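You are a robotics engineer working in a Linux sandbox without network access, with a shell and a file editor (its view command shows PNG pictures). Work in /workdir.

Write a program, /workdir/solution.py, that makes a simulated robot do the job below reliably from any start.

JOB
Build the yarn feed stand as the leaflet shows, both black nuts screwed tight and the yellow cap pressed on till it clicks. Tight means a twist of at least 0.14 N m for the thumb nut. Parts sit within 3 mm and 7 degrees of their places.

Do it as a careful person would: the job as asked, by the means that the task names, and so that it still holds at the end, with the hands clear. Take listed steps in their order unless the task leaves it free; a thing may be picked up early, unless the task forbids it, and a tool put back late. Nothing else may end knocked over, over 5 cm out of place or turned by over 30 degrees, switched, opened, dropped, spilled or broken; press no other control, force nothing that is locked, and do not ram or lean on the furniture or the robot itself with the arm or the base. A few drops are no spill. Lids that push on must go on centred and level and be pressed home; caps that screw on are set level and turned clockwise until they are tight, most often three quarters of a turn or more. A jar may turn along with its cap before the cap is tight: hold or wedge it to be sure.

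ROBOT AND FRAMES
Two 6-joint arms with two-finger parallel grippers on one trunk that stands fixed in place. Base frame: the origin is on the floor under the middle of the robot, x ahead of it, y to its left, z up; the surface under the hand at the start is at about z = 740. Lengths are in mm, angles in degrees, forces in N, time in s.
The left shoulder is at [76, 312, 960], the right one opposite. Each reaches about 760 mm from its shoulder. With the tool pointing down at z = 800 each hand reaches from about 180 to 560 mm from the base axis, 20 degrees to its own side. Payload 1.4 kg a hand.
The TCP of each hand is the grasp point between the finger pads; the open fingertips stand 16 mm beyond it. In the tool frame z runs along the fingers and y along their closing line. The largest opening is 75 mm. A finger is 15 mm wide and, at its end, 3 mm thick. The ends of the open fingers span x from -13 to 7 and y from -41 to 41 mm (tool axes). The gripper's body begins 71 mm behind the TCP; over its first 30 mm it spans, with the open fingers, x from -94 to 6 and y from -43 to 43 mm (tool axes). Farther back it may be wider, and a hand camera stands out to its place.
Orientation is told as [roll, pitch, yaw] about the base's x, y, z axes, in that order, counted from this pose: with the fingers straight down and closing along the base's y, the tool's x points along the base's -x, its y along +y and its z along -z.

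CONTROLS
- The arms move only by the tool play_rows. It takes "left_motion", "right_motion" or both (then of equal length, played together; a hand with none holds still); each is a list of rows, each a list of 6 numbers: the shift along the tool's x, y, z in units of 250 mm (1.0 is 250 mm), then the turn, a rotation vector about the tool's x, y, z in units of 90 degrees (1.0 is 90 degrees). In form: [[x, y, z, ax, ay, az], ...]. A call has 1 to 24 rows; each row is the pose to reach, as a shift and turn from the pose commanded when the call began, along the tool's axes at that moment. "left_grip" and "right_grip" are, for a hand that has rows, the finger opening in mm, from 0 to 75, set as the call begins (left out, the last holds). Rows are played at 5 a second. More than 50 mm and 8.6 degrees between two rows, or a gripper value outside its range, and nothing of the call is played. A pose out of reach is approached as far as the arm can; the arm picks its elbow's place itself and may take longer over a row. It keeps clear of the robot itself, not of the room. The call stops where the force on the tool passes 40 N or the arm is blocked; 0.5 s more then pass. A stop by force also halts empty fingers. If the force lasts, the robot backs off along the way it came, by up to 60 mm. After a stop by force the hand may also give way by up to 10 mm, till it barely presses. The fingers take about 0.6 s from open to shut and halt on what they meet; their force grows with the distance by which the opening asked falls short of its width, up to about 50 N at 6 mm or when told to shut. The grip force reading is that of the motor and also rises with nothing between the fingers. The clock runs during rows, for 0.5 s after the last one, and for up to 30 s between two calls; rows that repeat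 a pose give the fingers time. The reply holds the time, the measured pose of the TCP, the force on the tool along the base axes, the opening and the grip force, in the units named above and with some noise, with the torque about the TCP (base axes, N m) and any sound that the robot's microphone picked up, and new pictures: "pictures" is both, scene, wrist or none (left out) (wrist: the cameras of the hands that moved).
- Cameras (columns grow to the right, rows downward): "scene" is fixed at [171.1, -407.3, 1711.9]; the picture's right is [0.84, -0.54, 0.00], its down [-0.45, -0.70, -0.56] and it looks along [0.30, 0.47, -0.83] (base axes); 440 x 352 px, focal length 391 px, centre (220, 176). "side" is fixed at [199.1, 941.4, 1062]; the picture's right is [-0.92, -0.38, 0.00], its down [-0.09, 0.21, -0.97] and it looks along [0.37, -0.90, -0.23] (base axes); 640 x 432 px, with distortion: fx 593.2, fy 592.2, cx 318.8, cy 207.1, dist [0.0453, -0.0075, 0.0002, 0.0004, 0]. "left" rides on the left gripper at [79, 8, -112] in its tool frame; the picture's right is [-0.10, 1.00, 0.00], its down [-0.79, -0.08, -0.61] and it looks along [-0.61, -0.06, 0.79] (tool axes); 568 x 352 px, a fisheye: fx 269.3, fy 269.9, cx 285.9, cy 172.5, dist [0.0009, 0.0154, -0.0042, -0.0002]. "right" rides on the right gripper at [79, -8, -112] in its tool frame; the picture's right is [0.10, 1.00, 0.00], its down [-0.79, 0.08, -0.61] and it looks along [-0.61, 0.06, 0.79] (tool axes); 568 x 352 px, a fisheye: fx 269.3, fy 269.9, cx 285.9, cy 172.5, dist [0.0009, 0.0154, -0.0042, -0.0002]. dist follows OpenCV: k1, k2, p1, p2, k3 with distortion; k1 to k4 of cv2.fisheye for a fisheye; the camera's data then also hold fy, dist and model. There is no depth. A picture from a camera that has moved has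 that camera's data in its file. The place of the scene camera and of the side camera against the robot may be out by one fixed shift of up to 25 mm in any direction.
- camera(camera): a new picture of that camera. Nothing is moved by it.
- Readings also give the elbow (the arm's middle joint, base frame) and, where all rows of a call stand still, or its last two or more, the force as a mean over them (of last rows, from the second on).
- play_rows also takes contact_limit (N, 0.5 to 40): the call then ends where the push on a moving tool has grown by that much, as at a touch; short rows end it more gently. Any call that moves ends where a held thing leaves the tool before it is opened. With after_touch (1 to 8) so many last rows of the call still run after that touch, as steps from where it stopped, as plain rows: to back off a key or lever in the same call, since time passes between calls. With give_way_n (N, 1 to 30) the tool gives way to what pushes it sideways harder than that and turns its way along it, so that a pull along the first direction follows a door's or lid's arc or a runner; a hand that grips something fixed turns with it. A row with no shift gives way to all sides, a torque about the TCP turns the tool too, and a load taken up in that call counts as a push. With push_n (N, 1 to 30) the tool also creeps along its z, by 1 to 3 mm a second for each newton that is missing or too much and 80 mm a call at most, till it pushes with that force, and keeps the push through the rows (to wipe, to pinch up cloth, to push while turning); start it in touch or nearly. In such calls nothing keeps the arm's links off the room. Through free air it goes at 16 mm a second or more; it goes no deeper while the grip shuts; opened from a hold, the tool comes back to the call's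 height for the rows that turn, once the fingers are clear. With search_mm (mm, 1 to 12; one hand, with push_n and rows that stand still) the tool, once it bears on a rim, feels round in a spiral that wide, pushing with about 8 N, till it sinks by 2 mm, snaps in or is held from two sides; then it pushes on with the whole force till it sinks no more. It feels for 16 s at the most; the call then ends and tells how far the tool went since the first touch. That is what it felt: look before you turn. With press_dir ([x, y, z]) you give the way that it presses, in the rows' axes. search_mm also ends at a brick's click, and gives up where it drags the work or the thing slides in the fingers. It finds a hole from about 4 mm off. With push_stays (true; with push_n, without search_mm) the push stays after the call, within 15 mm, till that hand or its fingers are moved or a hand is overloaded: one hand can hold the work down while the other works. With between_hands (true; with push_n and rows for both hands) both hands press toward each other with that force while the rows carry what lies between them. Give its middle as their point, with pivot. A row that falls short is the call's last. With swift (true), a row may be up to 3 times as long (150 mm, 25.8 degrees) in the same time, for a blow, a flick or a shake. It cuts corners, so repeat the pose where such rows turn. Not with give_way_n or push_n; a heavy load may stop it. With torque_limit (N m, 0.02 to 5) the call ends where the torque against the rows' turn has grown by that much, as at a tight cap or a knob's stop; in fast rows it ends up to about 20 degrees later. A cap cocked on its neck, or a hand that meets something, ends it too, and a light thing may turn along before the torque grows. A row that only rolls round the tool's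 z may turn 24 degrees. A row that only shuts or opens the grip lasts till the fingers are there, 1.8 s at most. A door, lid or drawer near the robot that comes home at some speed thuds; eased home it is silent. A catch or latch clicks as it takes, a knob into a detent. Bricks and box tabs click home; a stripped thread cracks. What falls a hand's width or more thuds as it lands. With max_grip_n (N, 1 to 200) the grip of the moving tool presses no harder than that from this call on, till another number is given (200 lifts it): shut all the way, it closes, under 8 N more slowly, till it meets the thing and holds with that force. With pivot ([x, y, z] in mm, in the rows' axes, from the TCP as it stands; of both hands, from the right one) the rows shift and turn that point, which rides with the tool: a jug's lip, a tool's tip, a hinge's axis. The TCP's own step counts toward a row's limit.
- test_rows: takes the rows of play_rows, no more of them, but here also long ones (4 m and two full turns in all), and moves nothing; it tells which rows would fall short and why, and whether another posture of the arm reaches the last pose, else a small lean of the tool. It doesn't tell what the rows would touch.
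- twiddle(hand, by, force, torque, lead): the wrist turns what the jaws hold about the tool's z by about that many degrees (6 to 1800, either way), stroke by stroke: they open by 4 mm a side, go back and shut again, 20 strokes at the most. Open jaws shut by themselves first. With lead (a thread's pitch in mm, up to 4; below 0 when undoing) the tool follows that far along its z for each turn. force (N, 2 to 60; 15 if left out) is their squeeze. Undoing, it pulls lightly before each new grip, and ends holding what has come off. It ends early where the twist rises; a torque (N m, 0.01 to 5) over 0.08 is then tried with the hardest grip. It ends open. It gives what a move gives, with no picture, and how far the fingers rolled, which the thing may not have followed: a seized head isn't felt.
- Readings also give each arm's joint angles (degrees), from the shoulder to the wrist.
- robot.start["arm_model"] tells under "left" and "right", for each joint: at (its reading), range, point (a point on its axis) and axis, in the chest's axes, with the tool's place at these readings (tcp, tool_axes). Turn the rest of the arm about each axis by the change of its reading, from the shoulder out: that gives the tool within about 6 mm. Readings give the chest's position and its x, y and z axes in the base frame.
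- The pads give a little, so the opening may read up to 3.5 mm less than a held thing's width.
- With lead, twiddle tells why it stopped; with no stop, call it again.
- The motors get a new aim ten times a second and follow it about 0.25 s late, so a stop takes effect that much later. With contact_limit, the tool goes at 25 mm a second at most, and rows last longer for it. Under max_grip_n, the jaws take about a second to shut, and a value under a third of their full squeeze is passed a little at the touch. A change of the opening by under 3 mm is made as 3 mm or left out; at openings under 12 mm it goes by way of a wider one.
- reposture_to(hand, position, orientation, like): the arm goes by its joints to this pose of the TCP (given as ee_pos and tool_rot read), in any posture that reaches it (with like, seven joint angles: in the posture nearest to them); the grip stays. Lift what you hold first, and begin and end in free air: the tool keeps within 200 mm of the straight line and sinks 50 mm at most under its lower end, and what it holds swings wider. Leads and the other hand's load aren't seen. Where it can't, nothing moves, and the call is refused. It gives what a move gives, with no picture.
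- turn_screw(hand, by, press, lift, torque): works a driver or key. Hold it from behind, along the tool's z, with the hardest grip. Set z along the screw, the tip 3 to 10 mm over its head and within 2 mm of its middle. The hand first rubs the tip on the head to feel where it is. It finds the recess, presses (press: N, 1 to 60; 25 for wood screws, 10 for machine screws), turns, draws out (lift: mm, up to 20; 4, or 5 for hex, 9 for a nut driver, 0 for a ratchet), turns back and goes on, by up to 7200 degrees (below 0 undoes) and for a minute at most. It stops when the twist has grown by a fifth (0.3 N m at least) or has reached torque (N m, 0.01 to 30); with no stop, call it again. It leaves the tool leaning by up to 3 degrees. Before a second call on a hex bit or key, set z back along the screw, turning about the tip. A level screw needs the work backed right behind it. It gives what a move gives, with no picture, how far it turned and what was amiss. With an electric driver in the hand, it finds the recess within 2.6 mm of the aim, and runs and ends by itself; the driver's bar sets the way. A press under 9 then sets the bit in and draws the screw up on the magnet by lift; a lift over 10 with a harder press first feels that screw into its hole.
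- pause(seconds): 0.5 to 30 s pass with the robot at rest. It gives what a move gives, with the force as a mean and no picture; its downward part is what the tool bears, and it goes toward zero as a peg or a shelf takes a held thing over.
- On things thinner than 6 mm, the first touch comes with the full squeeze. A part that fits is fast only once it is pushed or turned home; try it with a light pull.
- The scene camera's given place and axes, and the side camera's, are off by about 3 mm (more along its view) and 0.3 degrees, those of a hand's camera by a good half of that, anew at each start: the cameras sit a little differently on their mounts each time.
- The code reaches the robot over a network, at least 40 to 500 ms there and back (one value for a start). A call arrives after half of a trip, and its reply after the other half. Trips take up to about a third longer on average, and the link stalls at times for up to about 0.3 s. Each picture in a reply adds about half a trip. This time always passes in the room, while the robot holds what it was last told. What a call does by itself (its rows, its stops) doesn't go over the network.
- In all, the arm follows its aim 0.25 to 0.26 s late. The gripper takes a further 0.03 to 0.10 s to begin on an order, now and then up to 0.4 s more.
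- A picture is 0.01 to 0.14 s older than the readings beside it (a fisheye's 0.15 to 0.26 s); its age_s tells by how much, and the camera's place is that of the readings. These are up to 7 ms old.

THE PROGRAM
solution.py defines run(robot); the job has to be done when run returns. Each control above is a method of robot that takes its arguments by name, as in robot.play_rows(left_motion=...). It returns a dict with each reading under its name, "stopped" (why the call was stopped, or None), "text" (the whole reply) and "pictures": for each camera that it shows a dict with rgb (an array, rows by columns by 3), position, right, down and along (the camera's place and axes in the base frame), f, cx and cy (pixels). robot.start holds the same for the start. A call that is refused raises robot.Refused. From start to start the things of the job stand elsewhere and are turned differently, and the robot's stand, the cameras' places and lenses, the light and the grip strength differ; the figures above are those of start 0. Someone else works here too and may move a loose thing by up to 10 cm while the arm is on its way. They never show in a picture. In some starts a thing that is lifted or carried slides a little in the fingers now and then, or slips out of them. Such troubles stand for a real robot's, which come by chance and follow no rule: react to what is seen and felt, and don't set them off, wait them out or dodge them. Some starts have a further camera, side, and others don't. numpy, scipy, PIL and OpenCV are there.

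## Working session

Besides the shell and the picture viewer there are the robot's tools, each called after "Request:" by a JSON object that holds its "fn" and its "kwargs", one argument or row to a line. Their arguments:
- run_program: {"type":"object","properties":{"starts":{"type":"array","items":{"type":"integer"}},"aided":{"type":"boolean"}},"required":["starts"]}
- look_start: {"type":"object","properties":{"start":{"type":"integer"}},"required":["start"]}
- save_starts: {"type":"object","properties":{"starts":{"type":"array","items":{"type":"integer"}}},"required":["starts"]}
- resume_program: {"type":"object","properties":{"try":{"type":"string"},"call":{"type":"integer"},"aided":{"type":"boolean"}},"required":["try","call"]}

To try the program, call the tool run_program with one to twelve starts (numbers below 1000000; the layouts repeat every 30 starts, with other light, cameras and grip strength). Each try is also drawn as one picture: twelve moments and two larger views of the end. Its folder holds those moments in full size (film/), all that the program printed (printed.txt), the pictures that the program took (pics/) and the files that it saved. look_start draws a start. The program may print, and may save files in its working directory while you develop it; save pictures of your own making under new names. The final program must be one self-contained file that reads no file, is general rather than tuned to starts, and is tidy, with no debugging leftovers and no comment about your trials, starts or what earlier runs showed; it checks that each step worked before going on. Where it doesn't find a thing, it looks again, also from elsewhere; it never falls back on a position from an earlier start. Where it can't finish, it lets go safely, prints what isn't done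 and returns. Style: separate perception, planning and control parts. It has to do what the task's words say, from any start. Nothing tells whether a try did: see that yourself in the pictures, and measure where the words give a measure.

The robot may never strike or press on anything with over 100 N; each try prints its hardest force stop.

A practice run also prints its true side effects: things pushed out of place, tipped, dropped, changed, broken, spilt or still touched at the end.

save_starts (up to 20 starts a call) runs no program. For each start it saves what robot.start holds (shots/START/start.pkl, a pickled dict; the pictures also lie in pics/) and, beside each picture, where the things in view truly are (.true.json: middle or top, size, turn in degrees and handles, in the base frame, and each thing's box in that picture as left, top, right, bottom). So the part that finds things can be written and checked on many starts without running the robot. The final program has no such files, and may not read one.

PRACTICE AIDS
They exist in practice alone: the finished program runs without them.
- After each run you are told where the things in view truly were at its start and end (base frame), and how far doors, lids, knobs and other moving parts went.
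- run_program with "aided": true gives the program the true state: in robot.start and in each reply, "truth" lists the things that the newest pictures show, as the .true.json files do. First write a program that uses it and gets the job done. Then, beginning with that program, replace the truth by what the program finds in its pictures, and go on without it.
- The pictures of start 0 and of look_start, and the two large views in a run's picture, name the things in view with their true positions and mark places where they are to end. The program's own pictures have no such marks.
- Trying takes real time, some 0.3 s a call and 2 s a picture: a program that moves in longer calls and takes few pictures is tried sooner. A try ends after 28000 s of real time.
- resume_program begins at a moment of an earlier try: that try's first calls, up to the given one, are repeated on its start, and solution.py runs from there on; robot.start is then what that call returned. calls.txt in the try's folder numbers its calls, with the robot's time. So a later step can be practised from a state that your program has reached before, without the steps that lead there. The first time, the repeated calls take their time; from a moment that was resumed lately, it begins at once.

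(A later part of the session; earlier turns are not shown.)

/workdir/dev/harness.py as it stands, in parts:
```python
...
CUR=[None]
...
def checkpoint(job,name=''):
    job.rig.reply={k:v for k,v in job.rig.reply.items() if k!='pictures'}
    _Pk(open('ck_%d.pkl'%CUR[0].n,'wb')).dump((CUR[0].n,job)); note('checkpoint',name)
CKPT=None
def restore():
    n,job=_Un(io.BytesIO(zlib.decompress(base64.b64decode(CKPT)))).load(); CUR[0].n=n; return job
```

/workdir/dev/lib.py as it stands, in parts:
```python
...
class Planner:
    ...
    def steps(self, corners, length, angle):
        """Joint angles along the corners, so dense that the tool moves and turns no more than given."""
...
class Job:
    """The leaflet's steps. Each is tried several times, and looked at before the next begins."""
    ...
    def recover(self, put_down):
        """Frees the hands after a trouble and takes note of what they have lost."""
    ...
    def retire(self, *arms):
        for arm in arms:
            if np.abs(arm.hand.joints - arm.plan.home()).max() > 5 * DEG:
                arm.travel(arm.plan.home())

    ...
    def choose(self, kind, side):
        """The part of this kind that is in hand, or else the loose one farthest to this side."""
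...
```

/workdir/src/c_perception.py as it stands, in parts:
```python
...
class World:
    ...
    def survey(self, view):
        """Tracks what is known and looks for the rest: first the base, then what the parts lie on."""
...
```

```bash
cd /workdir && cat src/f_job.py; cat dev/harness.py dev/build.py dev/exp9.py dev/replay.py dev/pv.py
```

```text
# ======================================================================================
# Job
# ======================================================================================

def note(*words):
    pass


class Job:
    """The leaflet's steps. Each is tried several times, and looked at before the next begins."""

    TIGHT = 0.28  # N m as read; the wrist's own friction makes up to 0.1 of it

    def __init__(self, robot):
        self.rig = Rig(robot)
        self.world, self.arms = self.rig.world, self.rig.arms
        self.base, self.mast = self.world.one("base"), self.world.one("mast")
        self.origins, self.steps = {}, self.leaflet()

    def leaflet(self):
        """The steps in their order: the kind of part, the side it is taken from, its place, how it is fitted."""
        def pair(kind, name, spots, mouth, rest, fit):
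            return [(kind, side, Place(f"{side} {name}", self.base, spots[side], mouth, rest), fit) for side in spots]

        steps, height = [], COLLAR_TOP + 0.4
        for kind in ("tension disc", "wax ring", "brass weight"):
            steps += pair(kind, "post", POSTS, POST_TOP, height, self.drop_on)
            height += SHAPES[kind].height + 0.3
        steps += pair("thumb nut", "post", POSTS, POST_TOP, SHAFT_TOP, self.screw_on)
        steps += pair("cone seat", "spindle", SPINDLES, SPINDLE_TOP, PLATE_TOP + 0.8, self.drop_on)
        for kind, side, source in (("red cone", "left", "right"), ("blue cone", "right", "left")):
            place = Place(f"{side} spindle", self.base, SPINDLES[side], SPINDLE_TOP, PLATE_TOP + 12.5)
            steps.append((kind, source, place, self.drop_on))
        return steps + [
            ("mast", "right", Place("socket", self.base, SOCKET, SOCKET_TOP, PLATE_TOP + 1), self.drop_on),
            ("guide bar", "left", Place("mast", self.mast, (0, 0), TENON_TOP, MAST_SHOULDER, PIN_TOP), self.lay_on),
            ("cap", "right", Place("mast", self.mast, (0, 0), PIN_TOP, TENON_TOP), self.press_on)]

    def build(self):
        self.survey()
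        while self.steps:
            self.carry_out(*self.steps[0])
            self.steps.pop(0)

    def carry_out(self, kind, side, place, fit):
        for _ in range(6):
            try:
                return fit(self.choose(kind, side), place)
            except Trouble as trouble:
                print(f"{kind}: {trouble}")
                self.recover(put_down=isinstance(trouble, BadGrip))
        raise Trouble(f"the {kind} could not be fitted")

    def recover(self, put_down):
        """Frees the hands after a trouble and takes note of what they have lost."""
        for arm in self.arms.values():
            arm.ease()
            thing = self.world.held(arm.hand)
            if thing and arm.hand.opening < 6:
                thing.lose()
            if not self.world.held(arm.hand):
                arm.grip(arm.hand.opening + 14)
            if arm.plan.clearance(arm.hand.joints[None])[0] < 15:
                arm.rise(30)
        for arm in self.arms.values():
            if put_down and self.world.held(arm.hand):
                self.put_back(arm, self.world.held(arm.hand))

    def retire(self, *arms):
        for arm in arms:
            if np.abs(arm.hand.joints - arm.plan.home()).max() > 5 * DEG:
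                arm.travel(arm.plan.home())

    # ---------------------------------------------------------------- finding

    def survey(self):
        for yaw, tilt, x, y in ((0, 0, 290, 220), (-20, 8, 410, 120)):
            for arm in self.arms.values():
                side = arm.plan.outward
                tool = upright([x, y * side, TABLE_Z + 220], yaw * side * DEG) @ pose(tilted(tilt * DEG), [0, 0, 0])
                arm.travel(arm.reach(tool), opening=0)
                self.rig.look(arm)
        self.retire(*self.arms.values())

    def search(self):
        """Looks over the table until all things are known, beginning where a missing one was last seen."""
        spots = [np.array([x, y, TABLE_Z]) for x in (330, 500, 670) for y in range(-400, 401, 160)]
        missing = [thing for thing in self.world.things if not thing.known]
        last = [np.r_[thing.last_seen[:2], TABLE_Z] for thing in missing if thing.last_seen is not None]
        spots.sort(key=lambda spot: np.linalg.norm(spot - (last + [[500, 0, TABLE_Z]])[0]))
        for spot in last + spots:
            if all(thing.known for thing in missing):
                return
            note("search", [thing.kind for thing in missing if not thing.known], spot)
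            arm = self.arms["left" if spot[1] > 0 else "right"]
            self.retire(self.rig.other(arm))
            arm.travel(arm.plan.viewpoint(spot, distance=300, height=170), opening=0)
            self.rig.look(arm)

    def choose(self, kind, side):
        """The part of this kind that is in hand, or else the loose one farthest to this side."""
        for thing in self.world.all(kind):
            if thing.held_by():
                return thing
        self.search()
        loose = [thing for thing in self.world.all(kind) if thing.loose()]
        if not (loose and self.base.known):
            raise Trouble(f"no {kind if self.base.known else 'base'} is to be seen")
        return max(loose, key=lambda thing: thing.pose[1, 3] * self.arms[side].plan.outward)

    def watch(self, arm, target):
        """Brings the other hand's camera to where it sees the target across this hand's line of sight."""
        other = self.rig.other(arm)
        other.travel(other.plan.viewpoint(target, target - arm.hand.camera[:3, 3]), opening=0)

    def look_at_held(self, arm, thing):
        """Finds out how the thing lies in the fingers now; it may have slid."""
        for scale in (1, 4, 6):
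            thing.loosen(spread(np.array([1, 0.3, 1]) * scale, np.array([0.7, 2 * scale, 0.7]) * DEG), arm.hand.pose)
            if self.rig.look(*self.arms.values()).get(thing):
                note("held", thing.kind, scale, untwist(invert(arm.hand.pose) @ thing.pose)[:3], arm.hand.opening)
                return
        raise BadGrip(f"the {thing.kind} is not to be made out in the fingers")

    # ---------------------------------------------------------------- taking

    def fetch(self, thing, place=None):
        """Takes the thing with an arm that can also bring it to its place, and gives that arm."""
        if thing.held_by():
            return self.arms[thing.held_by().side]
        handling = handling_of(thing)
        for arm in sorted(self.arms.values(), key=lambda arm: -arm.plan.outward * thing.pose[1, 3]):
            grip, cost = arm.plan.grasp(thing, handling, place)
            note("plan", arm.side, thing.kind, round(cost, 2), round(np.arccos(-grip[2, 2]) / DEG))
            if np.isfinite(cost):
                self.retire(self.rig.other(arm))
                self.approach(arm, thing, handling, grip)
                self.take(arm, thing, handling)
                return arm
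        raise Trouble(f"the {thing.kind} is out of reach")

    def approach(self, arm, thing, handling, grip):
        """Brings the open fingers round the thing."""
        def look():
            if not self.rig.look(arm).get(thing):
                thing.lose()
                raise Trouble(f"the {thing.kind} is not where it was")

        goal = arm.reach(thing.pose @ grip)
        arm.travel(goal - 2.5 * arm.run_in(goal), opening=handling.opening)
        look()
        for _ in range(4):
            down = arm.swing(apply(thing.pose @ grip, FINGERTIP))
            above = shift(*(down / down[2] * (5 if handling.grounded else 0)))
            arm.settle(arm.reach(above @ thing.pose @ grip))
            look()
            miss = (invert(above @ thing.pose @ grip) @ arm.hand.pose)[:3, 3]
            note("take", thing.kind, miss)
            if np.linalg.norm(miss) < (3 if handling.grounded else 2):
                break
        if handling.grounded:
            arm.dip(0.5 * DEG + 8 / -down[2])

    def take(self, arm, thing, handling):
        """Shuts the fingers on the thing and lifts it."""
        hand = arm.hand
        arm.grip(0, max_grip_n=handling.squeeze)
        hand.strained()
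        turn = askew(invert(thing.pose) @ hand.pose, thing.shape)
        if abs(turn) > 6 * DEG:
            pivot = shift(*apply(hand.pose, FINGERTIP))
            thing.put(None, pivot @ upright([0, 0, 0], turn) @ invert(pivot) @ thing.pose, spread((4, 4, 0.5), DEG))
        thing.loosen(spread((2, 2, 0.1), (0.3 * DEG, 0.3 * DEG, 4 * DEG * bool(thing.shape.period))))
        seen = self.rig.look(arm).get(thing)
        note("  shut", seen, hand.opening, (invert(hand.pose) @ thing.pose)[:3, 3])
        if not (thing.known and abs(hand.opening - handling.width + 1) < 4):
            raise Trouble(f"the fingers did not get the {thing.kind}")
        thing.centred_in(hand)
        if handling.grounded:
            hand.touches(FINGERTIP, thing.pose[2, 3])
        self.origins[thing] = thing.pose
        thing.pass_to(hand)
        arm.rise(38 if thing is self.mast else 22)
        hand.strained()

    def put_back(self, arm, thing):
        """Stands the held thing where it was taken from."""
        frame = self.origins[thing]
        self.retire(self.rig.other(arm))
        self.hover(arm, thing, frame @ shift(z=20))
        self.bring(arm, thing, frame)
        arm.grip(arm.hand.opening + 16)
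        thing.lose()
        arm.rise(30)

    # ---------------------------------------------------------------- fitting

    def holding(self, arm, thing, frame):
        return arm.reach(frame @ invert(thing.pose) @ arm.hand.pose)

    def hover(self, arm, thing, frame):
        goal = self.holding(arm, thing, frame)
        arm.travel(goal - arm.run_in(goal))

    def bring(self, arm, thing, frame, **options):
        """A fine move that brings the held thing straight down to this pose."""
        arm.settle(self.holding(arm, thing, frame), (invert(arm.hand.pose) @ thing.pose)[:3, 3], **options)

    def present(self, arm, thing, place, facing):
        """Holds the thing just over its place, with both cameras on it."""
        self.retire(self.rig.other(arm))
        self.hover(arm, thing, place.frame(place.tip + 8) @ facing)
        self.watch(arm, place.frame(place.tip)[:3, 3])
        self.look_at_held(arm, thing)
        self.bring(arm, thing, place.frame(place.tip + 6) @ facing)
        self.rig.look(*self.arms.values())

    def engage(self, arm, thing, place, facing, depth=6.0, enough=2.5):
        """Brings the thing's foot past the mouth of its place, feeling round where it lands on the rim."""
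        aside = np.zeros(2)
        for attempt in range(1, 13):
            self.bring(arm, thing, place.frame(place.mouth - depth) @ shift(*aside) @ facing, learn=False)
            note("   land", place.offset(thing)[:2], round(place.depth(thing), 1), arm.force)
            if place.depth(thing) < enough:
                aside = np.clip(aside - 0.6 * place.offset(thing)[:2], -3, 3)
                arm.rub(thing.pose[:3, 3], 2.0, 2.5)
                note("   rub", place.offset(thing)[:2], round(place.depth(thing), 1), arm.force)
            if place.depth(thing) > enough:
                return
            if attempt % 2 == 0:
                self.bring(arm, thing, place.frame(place.tip + 6) @ facing)
                if attempt % 4 == 0:
                    self.watch(arm, place.frame(place.tip)[:3, 3])
                self.look_at_held(arm, thing)
        raise BadGrip(f"the {thing.kind} does not go on")

    def lower(self, arm, thing, place, facing):
        """Takes the thing down its axis until it rests or goes no farther."""
        stride = 12
        for _ in range(6):
            height = place.offset(thing)[2]
            goal = place.frame(place.rest + max(height - stride, -2.5)) @ facing
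            arm.glide(goal @ invert(thing.pose) @ arm.hand.pose, pace=6)
            note("   lower", place.offset(thing), arm.force)
            if place.offset(thing)[2] > max(4, height - stride + 6):
                arm.rub(thing.pose[:3, 3], 2.5, 2.0)
                note("   rub", place.offset(thing), arm.force)
            if place.offset(thing)[2] < 3 or place.offset(thing)[2] > height - 6:
                return
            stride = 28

    def let_go(self, arm, thing, place, opening, height):
        """Opens the fingers; from now on the thing is expected at this height on its place's axis."""
        yaw = yaw_of(invert(place.frame(0)) @ thing.pose)
        arm.ease()
        arm.grip(opening)
        arm.hand.strained()
        thing.put(place.carrier, upright([*place.at, height], wrap(yaw, thing.shape.period or 2 * np.pi)),
                  spread((0.7, 0.7, 1.5), (DEG, DEG, 2 * DEG * bool(thing.shape.period))))
        thing.fitted = True

    def confirm(self, arm, thing, place):
        """Makes sure by sight that the thing sits in its place."""
        for _ in range(3):
            seen = self.rig.look(*self.arms.values()).get(thing)
            note("confirm", seen, place.offset(thing), round(lean_of(thing.pose) / DEG, 1))
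            if seen and np.linalg.norm(place.offset(thing)) < 3 and lean_of(thing.pose) < 7 * DEG:
                return
            target = apply(thing.pose, thing.shape.centre)
            arm.travel(arm.plan.viewpoint(target), opening=0)
            self.watch(arm, target)
        thing.lose()
        raise Trouble(f"the {thing.kind} does not sit on the {place.name}")

    def drop_on(self, thing, place):
        """Fits a part that slides home by its own weight."""
        arm, handling = self.fetch(thing, place), handling_of(thing)
        facing = arm.plan.facing(thing, handling, place)
        self.present(arm, thing, place, facing)
        self.engage(arm, thing, place, facing)
        self.lower(arm, thing, place, facing)
        self.let_go(arm, thing, place, handling.opening, place.rest)
        arm.rise(25)
        self.confirm(arm, thing, place)

    # ---------------------------------------------------------------- the nuts

    def screw_on(self, nut, place):
        arm, handling = self.fetch(nut, place), handling_of(nut)
        grip, start, end = arm.plan.stroke(place.frame(place.mouth), [invert(nut.pose) @ arm.hand.pose], handling.opening)
        facing = upright([0, 0, 0], (start + 2 * end) / 3 if start - end < 90 * DEG else (start + end) / 2 + 20 * DEG)
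        self.present(arm, nut, place, facing)
        self.engage(arm, nut, place, facing, depth=4.5, enough=1.6)
        self.retire(self.rig.other(arm))
        height = place.mouth - place.depth(nut)
        yaw = end + wrap(yaw_of(facing) - end)
        arm.check(arm.orbit(place.frame(height - 4), invert(nut.pose) @ arm.hand.pose, yaw, end, 8 * DEG))
        self.let_go(arm, nut, place, handling.opening, place.mouth - place.depth(nut))
        self.run_down(arm, nut, place, handling)
        arm.rise(25)
        self.confirm(arm, nut, place)

    def run_down(self, arm, nut, place, handling):
        """Turns the nut stroke by stroke until it is tight."""
        grip, start, end = arm.plan.stroke(place.frame(place.rest), handling.grips, handling.opening)
        note("stroke", round(np.arccos(-grip[2, 2]) / DEG), round((start - end) / DEG))
        height, turned, unseen = place.mouth - place.depth(nut), 0.0, 2 * np.pi
        while turned < 12 * 2 * np.pi:
            self.regrip(arm, place.frame(height), grip, start, look=unseen > np.pi * 1.9)
            if unseen > np.pi * 1.9:
                nut.loosen(spread((0.2, 0.2, 1.5), (0, 0, 0)))
                if self.rig.look(arm).get(nut):
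                    height, unseen = place.mouth - place.depth(nut), 0.0
                note("  nut at", round(height, 2), unseen)
            arm.grip(0, max_grip_n=28)
            if abs(arm.hand.opening - handling.width) > 4:
                nut.lose()
                raise Trouble("the nut is no longer on the post")
            stopped = arm.orbit(place.frame(height - 1), grip, start, end, torque_limit=0.1)["stopped"]
            note("  turned", arm.torque[2], (invert(place.frame(height)) @ arm.hand.pose @ invert(grip))[:3, 3])
            resists = stopped or arm.torque[2] > 0.15
            arm.ease()
            arm.grip(handling.opening)
            turned, unseen = turned + start - end, unseen + start - end
            height = max(place.rest, height - THREAD_PITCH * (start - end) / (2 * np.pi))
            nut.put(place.carrier, shift(*place.at, height), spread((0.3, 0.3, 0.5), (DEG, DEG, 0)))
            if (resists and height < place.rest + 1.5) or height == place.rest:
                self.regrip(arm, place.frame(height), grip, (start + end) / 2 + 15 * DEG)
                if self.tighten(arm, place.frame(height), handling.opening):
                    return
        raise Trouble("the nut does not get tight")

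    def regrip(self, arm, axis, grip, yaw, look=False):
        """Takes the open fingers back round the nut."""
        now = invert(axis) @ arm.hand.pose
        start = yaw + wrap(np.arctan2(-now[0, 1], now[1, 1]) - yaw + 80 * DEG) - 80 * DEG
        goal = axis @ upright([0, 0, 0], yaw) @ grip
        if np.abs(untwist(invert(axis @ upright([0, 0, 0], start) @ grip) @ arm.hand.pose)[3:]).max() > 4 * DEG:
            arm.glide(axis @ upright([0, 0, 4], start) @ grip)
        arm.check(arm.orbit(axis @ shift(z=1), grip, start, yaw, 14 * DEG))
        for _ in range(3):
            note("  back", (invert(goal) @ arm.hand.pose)[:3, 3])
            if np.linalg.norm((invert(goal) @ arm.hand.pose)[:3, 3]) < 3.2:
                return
            arm.settle(arm.reach(goal))

    def tighten(self, arm, axis, opening):
        """Twists with the hardest grip, never aiming so far ahead that the thread could strip. Tells if it holds."""
        arm.grip(0, max_grip_n=200)
        twists = []
        while len(twists) < 10 and sum(twist > self.TIGHT for twist in twists) < 2:
            ahead = arm.plan.solve(axis @ upright([0, 0, 0], -2.4 * DEG) @ invert(axis) @ arm.hand.pose,
                                   arm.hand.joints, arm.hand.slack)[0]
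            arm.check(arm.play([arm.leading(arm.hand.joints, ahead)] * 3))
            twists.append(arm.torque[2])
        note("  tighten", np.array(twists))
        arm.ease()
        arm.grip(opening)
        return np.sort(twists)[-2] > self.TIGHT - 0.03

    # ---------------------------------------------------------------- the bar and the cap

    def pass_on(self, giver, bar, place):
        """The other hand takes the bar by its faces, the only way in which it can reach the mast's top."""
        taker = self.rig.other(giver)
        frame, grip = taker.plan.meeting(giver.plan, bar, BAR_BY_FACES, place)
        note("meeting", frame[:3, 3], round(yaw_of(frame) / DEG), untwist(grip))
        giver.travel(self.holding(giver, bar, frame))
        taker.travel(taker.reach(bar.pose @ grip @ shift(z=-45)), opening=60)
        self.look_at_held(giver, bar)
        for back in (25, 0, 0, 0):
            taker.glide(bar.pose @ grip @ shift(z=-back))
            self.rig.look(*self.arms.values())
            miss = untwist(invert(bar.pose @ grip) @ taker.hand.pose)
            note("  reach", miss[:3], miss[3:] / DEG)
            if np.linalg.norm(miss[:3]) < 3.5:
                break
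        taker.grip(0, max_grip_n=BAR_BY_FACES.squeeze)
        note("  shut", taker.hand.opening)
        if abs(taker.hand.opening - BAR_BY_FACES.width) > 4:
            taker.grip(60)
            taker.glide(taker.hand.pose @ shift(z=-45))
            raise Trouble("the second hand did not get the bar")
        giver.grip(44)
        bar.pass_to(taker.hand)
        giver.glide(giver.hand.pose @ shift(z=-40))
        taker.hand.strained()
        bar.loosen(spread((2, 2, 2), 2 * DEG))
        self.look_at_held(taker, bar)
        return taker

    def lay_on(self, bar, place):
        arm = self.fetch(bar)
        if arm.hand.opening > BAR_BY_FACES.width + 5:
            arm = self.pass_on(arm, bar, place)
        checkpoint(self, "bar passed")
        facing = arm.plan.facing(bar, BAR_BY_FACES, place)
        self.present(arm, bar, place, facing)
        self.engage(arm, bar, place, facing)
        self.lower(arm, bar, place, facing)
        self.let_go(arm, bar, place, BAR_BY_FACES.opening, place.rest)
        arm.glide(arm.hand.pose @ shift(z=-45))
        self.confirm(arm, bar, place)

    def press_on(self, cap, place):
        arm, handling = self.fetch(cap, place), handling_of(cap)
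        facing = arm.plan.facing(cap, handling, place)
        self.present(arm, cap, place, facing)
        checkpoint(self, "cap held")
        self.engage(arm, cap, place, facing, depth=5, enough=1.6)
        arm.grip(0, max_grip_n=200)
        clicks = self.rig.clicks
        for force in range(4, 33, 3):
            arm.follow([arm.bearing_down(cap.pose[:3, 3], [0, 0, -force])], pace=15)
            note("  press", force, place.offset(cap), arm.force, arm.torque)
            if self.rig.clicks > clicks:
                break
        self.let_go(arm, cap, place, handling.opening, place.rest)
        arm.rise(25)
        self.confirm(arm, cap, place)
import pickle,time,os,traceback
np.set_printoptions(precision=2,suppress=True,linewidth=200)
class Logged:
    def __init__(s,robot): s.r=robot; s.start=robot.start; s.log=[]; s.Refused=robot.Refused; s.n=0
    def __getattr__(s,name):
        if name.startswith('__') or name=='r': raise AttributeError(name)
        def f(**k):
            r=getattr(s.r,name)(**k); s.n+=1; s.log.append((name,k,r))
            if r.get('stopped'): print('   [call %d stopped: %s]'%(s.n,r['stopped']))
            for l in r['text'].split('\n'):
                if any(w in l.lower() for w in('sound','heard','click','thud','crack','microphone')): print('   [call %d: %s]'%(s.n,l))
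            return r
        return f
    def save(s): pickle.dump((s.start,s.log),open('log.pkl','wb'))
CUR=[None]
def note(*w): print('[%d]'%CUR[0].n,*w)
def run(robot):
    robot=Logged(robot); CUR[0]=robot
    try: experiment(robot)
    except Exception: print(traceback.format_exc())
    robot.save()
_read=Rig.read
def _rd(self,reply,mover=None):
    _read(self,reply,mover); n=CUR[0].n; RIG[0]=self
    TRACE[n]=(mover.side if mover else None,{s:(a.aim.copy(),a.hand.joints.copy(),a.force.copy(),a.torque.copy(),a.hand.opening) for s,a in self.arms.items()},reply['time_s'])
Rig.read=_rd; TRACE={}; RIG=[None]
def trace(side,a,b):
    last=None
    for n in range(a,b+1):
        if n not in TRACE: continue
        m,d,t=TRACE[n]; aim,q,f,tq,w=d[side]
        print(n,'%.1f'%t,(m or '-')[0],'dq',(q-(q if last is None else last))/DEG,'lag',(aim-q)/DEG,'F',f.round(1),'T',tq); last=q
import io,zlib,base64
class _Pk(pickle.Pickler):
    def persistent_id(s,o):
        if isinstance(o,type) and globals().get(o.__name__) is o: return ('c',o.__name__)
        if isinstance(o,Logged): return ('r',0)
        if isinstance(o,Shape): return ('s',[k for k,v in SHAPES.items() if v is o][0])
class _Un(pickle.Unpickler):
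    def persistent_load(s,p): return globals()[p[1]] if p[0]=='c' else CUR[0] if p[0]=='r' else SHAPES[p[1]]
def checkpoint(job,name=''):
    job.rig.reply={k:v for k,v in job.rig.reply.items() if k!='pictures'}
    _Pk(open('ck_%d.pkl'%CUR[0].n,'wb')).dump((CUR[0].n,job)); note('checkpoint',name)
CKPT=None
def restore():
    n,job=_Un(io.BytesIO(zlib.decompress(base64.b64decode(CKPT)))).load(); CUR[0].n=n; return job
"""build.py [dev file | RUN:CALL ...] : concatenates src/*.py (+ dev extras, + a checkpoint) into solution.py"""
import glob,sys,zlib,base64
src=''.join(open(f).read() for f in sorted(glob.glob('/workdir/src/*.py')))
open('/workdir/dev/lib.py','w').write(src)
if len(sys.argv)>1 and sys.argv[1]=='lib': sys.exit()
for f in sys.argv[1:]:
    if ':' in f:
        r,n=f.split(':'); d=sorted(glob.glob('/workdir/runs/'+r+'*'))[-1]
        src+='\nCKPT=%r\n'%base64.b64encode(zlib.compress(open(d+'/ck_%s.pkl'%n,'rb').read()))
    else: src+='\n\n'+open('/workdir/dev/'+f).read()
open('/workdir/solution.py','w').write(src)
def experiment(robot):
    j=Job(robot); j.survey(); z=COLLAR_TOP
    for kind,h in(('tension disc',9),('wax ring',12),('brass weight',10)):
        for s in('left','right'):
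            j.fit(j.arms[s],j.part(kind,s),Place(j.base,POSTS[s],POST_TOP,z))
        z+=h
    checkpoint(j,'rings')
    arm=j.arms['left']; nut=j.part('thumb nut','left'); place=Place(j.base,POSTS['left'],POST_TOP,z)
    h=Handling([low_grip(20*DEG,2.5)],25.4,25)
    j.arms['right'].travel(j.arms['right'].plan.home())
    grip,cost=arm.plan.grasp(nut,h,place); j.take(arm,nut,h,grip); j.present(arm,nut,h,place)
    checkpoint(j,'nut held')
"""replay.py RUN [code to run at the end]: runs solution.py against a run's logged replies"""
import sys,glob,pickle,os,time
os.environ['OMP_NUM_THREADS']=os.environ['OPENBLAS_NUM_THREADS']='1'
d=sorted(glob.glob('/workdir/runs/'+sys.argv[1]+'*'))[-1]
S,LOG=pickle.load(open(d+'/log.pkl','rb'))
class End(BaseException): pass
class Fake:
    class Refused(Exception): pass
    start=S; n=0; stop=int(os.environ.get('STOP',len(LOG)))
    def __getattr__(s,name):
        def f(**k):
            if s.n>=s.stop: raise End
            r=LOG[s.n][2]; s.n+=1; return r
        return f
os.makedirs('/tmp/rp',exist_ok=True); os.chdir('/tmp/rp')
G={}; exec(compile(open(os.environ.get('SOL','/workdir/solution.py')).read(),'solution.py','exec'),G)
if os.environ.get('PRE'): exec(os.environ['PRE'],G)
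t=time.time()
try: G['run'](Fake())
except End: print('log ended',round(time.time()-t),'s')
if len(sys.argv)>2: G['LOG']=LOG; exec(sys.argv[2],G)
"""pv.py RUN COLS SCALE CROPW name... : crops (centred on the fingertips unless name@x,y) -> tmp/m.png"""
import sys,cv2,glob,numpy as np,os
d=sorted(glob.glob('/workdir/runs/'+sys.argv[1]+'*'))[-1]; cols=int(sys.argv[2]); sc=float(sys.argv[3]); W=int(sys.argv[4]); ims=[]
for a in sys.argv[5:]:
    n,_,c=a.partition('@')
    for f in sorted(glob.glob(f'{d}/pics/{n}*.png')):
        im=cv2.imread(f)
        if 'left' in f[-10:] or 'right' in f[-10:]: im=np.ascontiguousarray(im[::-1,::-1])
        if W:
            x,y=map(int,c.split(',')) if c else (284,215); H=W*3//4
            im=cv2.getRectSubPix(im,(W,H),(x,y))
        else: im=cv2.resize(im,(568,352))
        im=(255*(im/255)**.8).astype(np.uint8)
        im=cv2.resize(im,None,fx=sc,fy=sc,interpolation=cv2.INTER_CUBIC); cv2.putText(im,os.path.basename(f)[:-4],(5,18),0,.55,(0,255,255),2); ims.append(im)
while len(ims)%cols: ims.append(ims[0]*0)
cv2.imwrite('/workdir/tmp/m.png',np.vstack([np.hstack(ims[i:i+cols]) for i in range(0,len(ims),cols)]))
```

```bash
cd /workdir && cat > dev/exp12.py <<'EOF'
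import sys
class _Tee:
    def __init__(s): s.f=open('notes.txt','w')
def note(*w):
    global _NF
    try: _NF
    except NameError: _NF=open('notes.txt','w')
    print('[%d %.0f]'%(CUR[0].n,TRACE[max(TRACE)][2] if TRACE else 0),*w,file=_NF,flush=True)
SKIP=0
def experiment(robot):
    if CKPT: j=restore()
    else:
        j=Job(robot); j.survey(); j.steps=j.steps[SKIP:]
    while j.steps:
        kind,side,place,fit=j.steps[0]
        checkpoint(j,kind+' '+side)
        for k in range(2):
            try:
                fit(j.choose(kind,side),place); break
            except Trouble as t:
                print('[%d]'%robot.n,kind,t); note('TROUBLE',kind,t)
                j.recover(put_down=isinstance(t,BadGrip) or k==1)
        j.steps.pop(0)
    j.retire(*j.arms.values())
EOF
sed -i 's/^SKIP=0/SKIP=8/' dev/exp12.py; python3 dev/build.py harness.py exp12.py
```

```text
(no output)
```

Request:
{"fn": "run_program", "kwargs": {
  "starts": [5,6,7]
}}

```text
start 5: the program ran to its end; ended at 1042 s after 465 calls; force stops 0; side effects: none; picture: runs/017_start5/film.png
truly, at the start (base frame, mm): feed stand base middle [505.0, 30.0, 779.0], turned -90.0 degrees; tension disc middle [431.0, 339.0, 752.0], turned -125.0 degrees; wax ring middle [368.0, 248.0, 754.0], turned -125.0 degrees; brass weight middle [462.0, 384.0, 753.0], turned -125.0 degrees; cone seat middle [631.0, 170.0, 745.0], turned -97.0 degrees; yarn cone middle [661.0, -297.0, 785.0], turned -85.0 degrees; tension disc middle [453.0, -256.0, 752.0], turned -61.0 degrees; wax ring middle [400.0, -160.0, 754.0], turned -61.0 degrees; brass weight middle [480.0, -304.0, 753.0], turned -61.0 degrees; cone seat middle [589.0, -185.0, 745.0], turned -107.0 degrees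; yarn cone middle [644.0, 262.0, 785.0], turned -98.0 degrees; square mast middle [689.0, -181.0, 837.0], turned -70.0 degrees; guide bar middle [556.0, 377.0, 747.0], turned -77.0 degrees; thumb nut middle [399.0, 293.0, 754.0], turned -125.0 degrees; thumb nut middle [427.0, -208.0, 754.0], turned -61.0 degrees; mast cap middle [550.0, -266.0, 748.0], turned -126.0 degrees
truly, at the end (base frame, mm): feed stand base middle [505.0, 30.0, 779.0], turned -90.0 degrees; tension disc middle [431.0, 339.0, 752.0], turned -125.0 degrees; wax ring middle [368.0, 248.0, 754.0], turned -125.0 degrees; brass weight middle [462.0, 384.0, 753.0], turned -125.0 degrees; cone seat middle [540.0, 120.0, 759.0], turned -105.0 degrees; yarn cone middle [541.0, 119.0, 810.0], turned -42.0 degrees; tension disc middle [453.0, -256.0, 752.0], turned -61.0 degrees; wax ring middle [400.0, -160.0, 754.0], turned -61.0 degrees; brass weight middle [480.0, -304.0, 753.0], turned -61.0 degrees; cone seat middle [540.0, -61.0, 759.0], turned -99.0 degrees; yarn cone middle [539.0, -61.0, 810.0], turned -128.0 degrees; square mast middle [633.0, -30.0, 749.0], turned -85.0 degrees; guide bar middle [556.0, 377.0, 747.0], turned -77.0 degrees; thumb nut middle [399.0, 293.0, 754.0], turned -125.0 degrees; thumb nut middle [427.0, -208.0, 754.0], turned -61.0 degrees; mast cap middle [550.0, -266.0, 748.0], turned -126.0 degrees
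[34] cone seat the cone seat is not where it was
[141] mast the mast does not sit on the socket
   [call 145: heard: thud]
[200] mast no mast is to be seen
[266] guide bar the guide bar is not where it was
[337] guide bar the fingers did not get the guide bar
[398] cap the cap is out of reach
[459] cap the cap is out of reach

start 6: the program ran to its end; ended at 1065 s after 436 calls; force stops 0; side effects: none; picture: runs/017_start6/film.png
truly, at the start (base frame, mm): feed stand base middle [524.0, 37.0, 779.0], turned -88.0 degrees; tension disc middle [366.0, 279.0, 752.0], turned -76.0 degrees; wax ring middle [393.0, 172.0, 754.0], turned -76.0 degrees; brass weight middle [353.0, 332.0, 753.0], turned -76.0 degrees; cone seat middle [559.0, 218.0, 745.0], turned -96.0 degrees; yarn cone middle [757.0, -216.0, 785.0], turned -108.0 degrees; tension disc middle [378.0, -288.0, 752.0], turned -99.0 degrees; wax ring middle [396.0, -179.0, 754.0], turned -99.0 degrees; brass weight middle [369.0, -342.0, 753.0], turned -99.0 degrees; cone seat middle [562.0, -199.0, 745.0], turned -85.0 degrees; yarn cone middle [643.0, 241.0, 785.0], turned -92.0 degrees; square mast middle [711.0, -98.0, 837.0], turned -88.0 degrees; guide bar middle [497.0, 385.0, 747.0], turned -106.0 degrees; thumb nut middle [380.0, 225.0, 754.0], turned -76.0 degrees; thumb nut middle [387.0, -233.0, 754.0], turned -99.0 degrees; mast cap middle [517.0, -286.0, 748.0], turned -69.0 degrees
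truly, at the end (base frame, mm): feed stand base middle [524.0, 37.0, 779.0], turned -88.0 degrees; tension disc middle [366.0, 279.0, 752.0], turned -76.0 degrees; wax ring middle [393.0, 172.0, 754.0], turned -76.0 degrees; brass weight middle [353.0, 332.0, 753.0], turned -76.0 degrees; cone seat middle [555.0, 128.0, 759.0], turned -105.0 degrees; yarn cone middle [757.0, -216.0, 785.0], turned -108.0 degrees; tension disc middle [378.0, -288.0, 752.0], turned -99.0 degrees; wax ring middle [396.0, -179.0, 754.0], turned -99.0 degrees; brass weight middle [369.0, -342.0, 753.0], turned -99.0 degrees; cone seat middle [563.0, -53.0, 759.0], turned -71.0 degrees; yarn cone middle [563.0, -52.0, 810.0], turned -120.0 degrees; square mast middle [851.0, -101.0, 749.0], turned -102.0 degrees; guide bar middle [504.0, 386.0, 747.0], turned -106.0 degrees; thumb nut middle [380.0, 225.0, 754.0], turned -76.0 degrees; thumb nut middle [387.0, -233.0, 754.0], turned -99.0 degrees; mast cap middle [517.0, -286.0, 748.0], turned -69.0 degrees
[63] red cone a pose is out of the right arm's reach
[70] red cone a pose is out of the right arm's reach
[157] mast the mast does not go on
[213] mast no mast is to be seen
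[284] guide bar the hands cannot pass on the guide bar with this grip
[369] guide bar the fingers did not get the guide bar
   [call 374 stopped: stopped in row 14 (left hand): the arm was blocked; the commanded pose is now the measured one]
[374] cap the left arm was stopped: stopped in row 14 (left hand): the arm was blocked; the commanded pose is now the measured one
[430] cap the cap is out of reach

start 7: the program ran to its end; ended at 634 s after 272 calls; force stops 0; side effects: none; picture: runs/017_start7/film.png
truly, at the start (base frame, mm): feed stand base middle [492.0, 30.0, 779.0], turned -92.0 degrees; tension disc middle [427.0, 343.0, 752.0], turned -63.0 degrees; wax ring middle [478.0, 245.0, 754.0], turned -63.0 degrees; brass weight middle [402.0, 392.0, 753.0], turned -63.0 degrees; cone seat middle [560.0, 215.0, 745.0], turned -90.0 degrees; yarn cone middle [638.0, -323.0, 785.0], turned -89.0 degrees; tension disc middle [442.0, -305.0, 752.0], turned -79.0 degrees; wax ring middle [420.0, -197.0, 754.0], turned -79.0 degrees; brass weight middle [453.0, -359.0, 753.0], turned -79.0 degrees; cone seat middle [540.0, -200.0, 745.0], turned -97.0 degrees; yarn cone middle [636.0, 170.0, 785.0], turned -92.0 degrees; square mast middle [675.0, -147.0, 837.0], turned -69.0 degrees; guide bar middle [604.0, 401.0, 747.0], turned -102.0 degrees; thumb nut middle [453.0, 294.0, 754.0], turned -63.0 degrees; thumb nut middle [431.0, -251.0, 754.0], turned -79.0 degrees; mast cap middle [532.0, -261.0, 748.0], turned -109.0 degrees
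truly, at the end (base frame, mm): feed stand base middle [577.0, -148.0, 782.0], turned -136.0 degrees; tension disc middle [427.0, 343.0, 752.0], turned -63.0 degrees; wax ring middle [478.0, 245.0, 754.0], turned -63.0 degrees; brass weight middle [402.0, 392.0, 753.0], turned -63.0 degrees; cone seat middle [666.0, -111.0, 760.0], turned -145.0 degrees; yarn cone middle [666.0, -111.0, 811.0], turned -87.0 degrees; tension disc middle [442.0, -305.0, 752.0], turned -79.0 degrees; wax ring middle [420.0, -197.0, 754.0], turned -79.0 degrees; brass weight middle [453.0, -359.0, 753.0], turned -79.0 degrees; cone seat middle [536.0, -236.0, 763.0], turned -125.0 degrees; yarn cone middle [538.0, -238.0, 814.0], turned -164.0 degrees; square mast middle [603.0, -173.0, 848.0], turned -136.0 degrees; guide bar middle [605.0, -173.0, 923.0], turned -135.0 degrees; thumb nut middle [453.0, 294.0, 754.0], turned -63.0 degrees; thumb nut middle [431.0, -251.0, 754.0], turned -79.0 degrees; mast cap middle [605.0, -173.0, 938.0], turned -100.0 degrees
   [call 65 stopped: stopped in row 5 (right hand): the held thing left the tool; the commanded pose is now the measured one]
[65] red cone the right arm was stopped: stopped in row 5 (right hand): the held thing left the tool; the commanded pose is now the measured one
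   [call 236: heard: snap]
   [call 241 stopped: stopped in row 4 (right hand): the arm was blocked; the commanded pose is now the measured one]
[241] cap the right arm was stopped: stopped in row 4 (right hand): the arm was blocked; the commanded pose is now the measured one
   [call 262 stopped: stopped in row 4 (right hand): the arm was blocked; the commanded pose is now the measured one]
[262] cap the right arm was stopped: stopped in row 4 (right hand): the arm was blocked; the commanded pose is now the measured one
```

View /workdir/runs/017_start5/film.png

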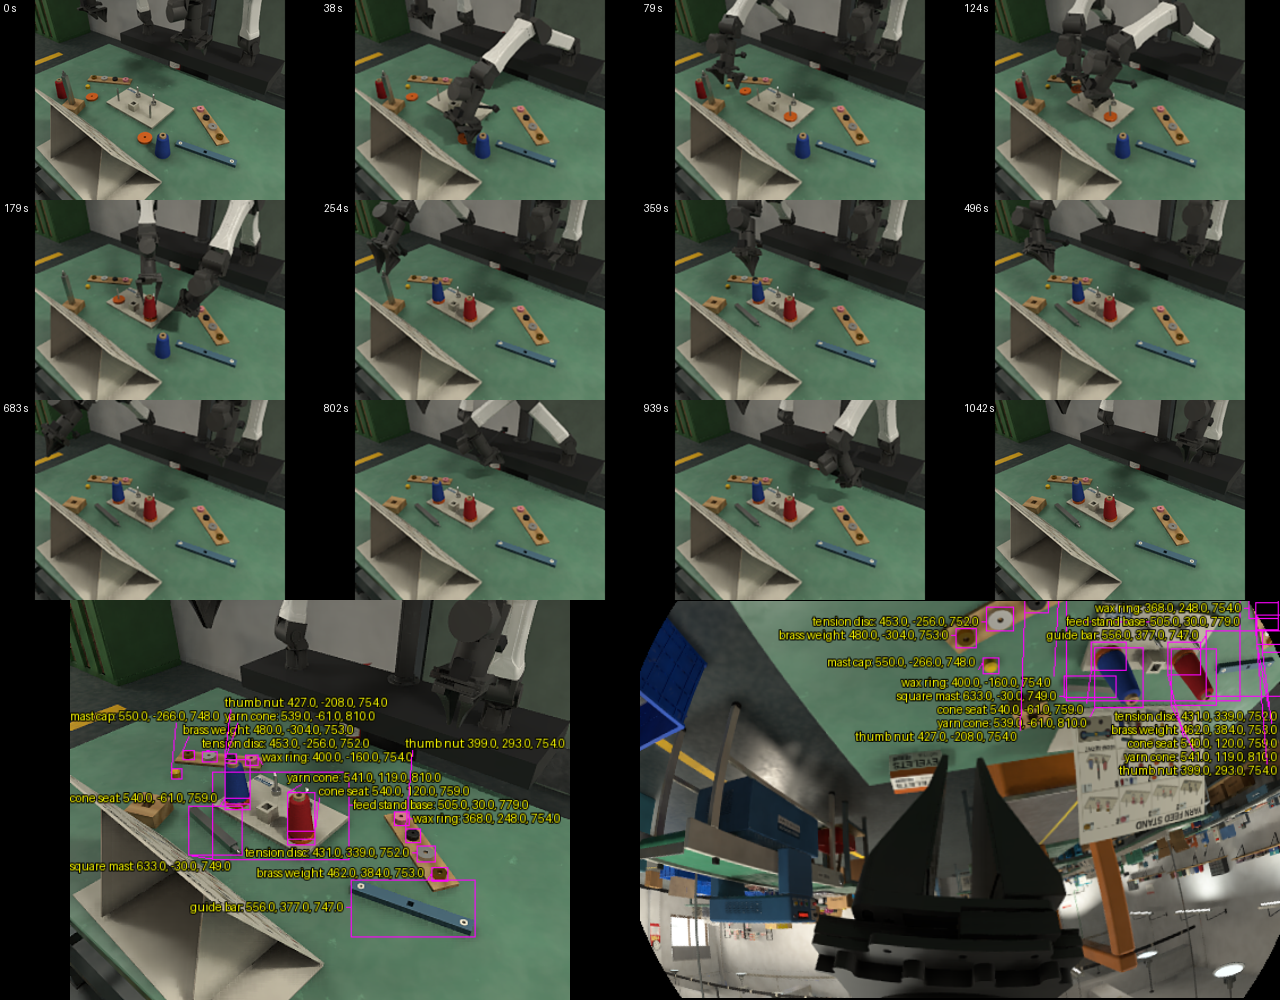

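```bash
cd /workdir && ls -la --time-style=full-iso runs/ | tail -5; ls runs/017_start5 runs/017_start5/film; cut -c1-170 runs/017_start5/notes.txt | grep -v search
```

```text
drwxr-xr-x  4 agent agent 4096 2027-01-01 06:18:13.175423605 +0000 015_start1
drwxr-xr-x  4 agent agent 4096 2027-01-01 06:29:53.647445263 +0000 016_start1
drwxr-xr-x  4 agent agent 4096 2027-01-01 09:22:45.519765950 +0000 017_start5
drwxr-xr-x  4 agent agent 4096 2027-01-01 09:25:30.399771048 +0000 017_start6
drwxr-xr-x  4 agent agent 4096 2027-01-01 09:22:31.403765513 +0000 017_start7
runs/017_start5:
calls.txt
ck_10.pkl
ck_109.pkl
ck_204.pkl
ck_31.pkl
ck_342.pkl
ck_63.pkl
ck_85.pkl
film
film.png
log.pkl
notes.txt
pics
printed.txt
solution.py

runs/017_start5/film:
00_0s.png
01_38s.png
02_79s.png
03_124s.png
04_179s.png
05_254s.png
06_359s.png
07_496s.png
08_683s.png
09_802s.png
10_939s.png
11_1042s.png
[10 23] checkpoint cone seat left
[10 23] plan left cone seat 0.19 30
[14 33] take cone seat [ 1.75 -0.92 -0.41]
[17 39]   shut True 52.8 [ 4.18  0.77 18.07]
[21 48] held cone seat 1 [ 4.25 -0.12 17.51] 52.8
[24 57]    land [-0.76 -0.11] 7.6 [ 0.9  0.7 -0.8]
[25 59]    lower [-0.61 -0.02 45.15] [0.26 0.34 1.54]
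[26 61]    lower [-0.77 -0.18 17.18] [ 0.68 -0.44  1.05]
[27 63]    lower [-0.58 -0.16  0.96] [-1.41  0.68  3.24]
[31 69] confirm True [-0.44 -0.51  0.55] 1.2
[31 69] checkpoint cone seat right
[31 69] plan right cone seat 0.09 20
[34 77] TROUBLE cone seat the cone seat is not where it was
[40 85] plan right cone seat 0.09 20
[44 94] take cone seat [2.41 0.28 2.89]
[46 99] take cone seat [-0.19 -1.08 -0.18]
[49 105]   shut True 52.6 [ 4.32 -0.01 17.53]
[53 115] held cone seat 1 [ 3.62  0.02 17.48] 52.6
[56 124]    land [-0.42  1.  ] 6.6 [-0.5  1.2  0.1]
[57 125]    lower [-0.11 -0.38 48.28] [-2.15 -1.08  0.58]
[58 128]    lower [ 0.39 -0.3  17.32] [0.77 0.18 0.96]
[59 130]    lower [-0.05 -0.39  0.93] [-1.74 -1.05  3.77]
[63 135] confirm True [ 0.56 -0.45  0.25] 1.4
[63 135] checkpoint red cone right
[63 135] plan right red cone 0.45 45
[68 149] take red cone [ 0.53  0.71 -1.36]
[70 153]   shut False 43.5 [43.38 -0.25 46.95]
[75 166] held red cone 1 [40.87  0.24 47.34] 43.4
[78 175]    land [1.36 0.37] 3.8 [0.3 0.6 0.6]
[79 177]    lower [ 0.29 -1.85 36.71] [-1.17 -1.02  0.23]
[80 179]    lower [ 1.64 -0.88  7.98] [0.02 0.63 1.09]
[81 181]    lower [ 0.29 -0.17  2.33] [-1.79 -1.47  2.77]
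[85 186] confirm True [-0.14  0.54 -0.08] 0.5
[85 186] checkpoint blue cone left
[85 186] plan left blue cone 0.33 40
[91 204] take blue cone [-1.43 -2.12 -0.54]
[93 208] take blue cone [-0.57 -0.52  1.12]
[95 212]   shut False 43.1 [40.25  0.76 49.53]
[99 222] held blue cone 1 [38.47  0.17 48.47] 43.1
[102 231]    land [-0.69 -0.93] 8.5 [-3.6  3.2 -1. ]
[103 233]    lower [ 0.21 -1.27 33.63] [ 0.19 -0.33  0.96]
[104 235]    lower [-0.74 -0.62  5.47] [-0.24 -0.49  0.88]
[105 237]    lower [1.2  0.63 2.75] [0.04 0.01 4.24]
[109 242] confirm True [-0.06 -0.21  1.63] 3.5
[109 242] checkpoint mast right
[109 242] plan right mast 1.44 50
[114 259] take mast [-2.79 -0.09 -0.86]
[116 264] take mast [-1.32 -0.76 -1.39]
[118 268] take mast [ 0.84 -1.21  0.64]
[120 271]   shut True 17.6 [91.6  -0.41 77.43]
[124 281] held mast 1 [94.3   0.02 74.43] 17.6
[127 290]    land [-0.16 -1.63] 10.9 [-2.5 -1.  -0.4]
[128 291]    lower [-0.79 -2.09  5.33] [0.43 0.6  0.45]
[129 293]    lower [-1.54 -2.46  0.08] [-1.16  0.19  2.21]
[133 298] confirm True [ -0.39  -0.23 -10.12] 3.3
[136 307] confirm False [ -0.39  -0.23 -10.12] 3.3
[139 313] confirm False [ -0.39  -0.23 -10.12] 3.3
[141 320] TROUBLE mast the mast does not sit on the socket
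[200 459] TROUBLE mast no mast is to be seen
[204 465] checkpoint guide bar left
[261 591] plan left guide bar 1.07 4
[266 604] TROUBLE guide bar the guide bar is not where it was
[323 716] plan left guide bar 1.07 4
[328 730] take guide bar [ -1.34 -13.87 -11.  ]
[330 734] take guide bar [  2.49 -12.4   -8.2 ]
[332 739] take guide bar [ 0.7  -9.17 -6.03]
[334 743] take guide bar [  0.29 -12.49 -12.18]
[337 748]   shut True 0.0 [18.73 20.75 30.67]
[337 748] TROUBLE guide bar the fingers did not get the guide bar
[342 757] checkpoint cap right
[398 890] plan right cap inf 0
[398 890] plan left cap inf 0
[398 890] TROUBLE cap the cap is out of reach
[459 1029] plan right cap inf 0
[459 1029] plan left cap inf 0
[459 1029] TROUBLE cap the cap is out of reach
```

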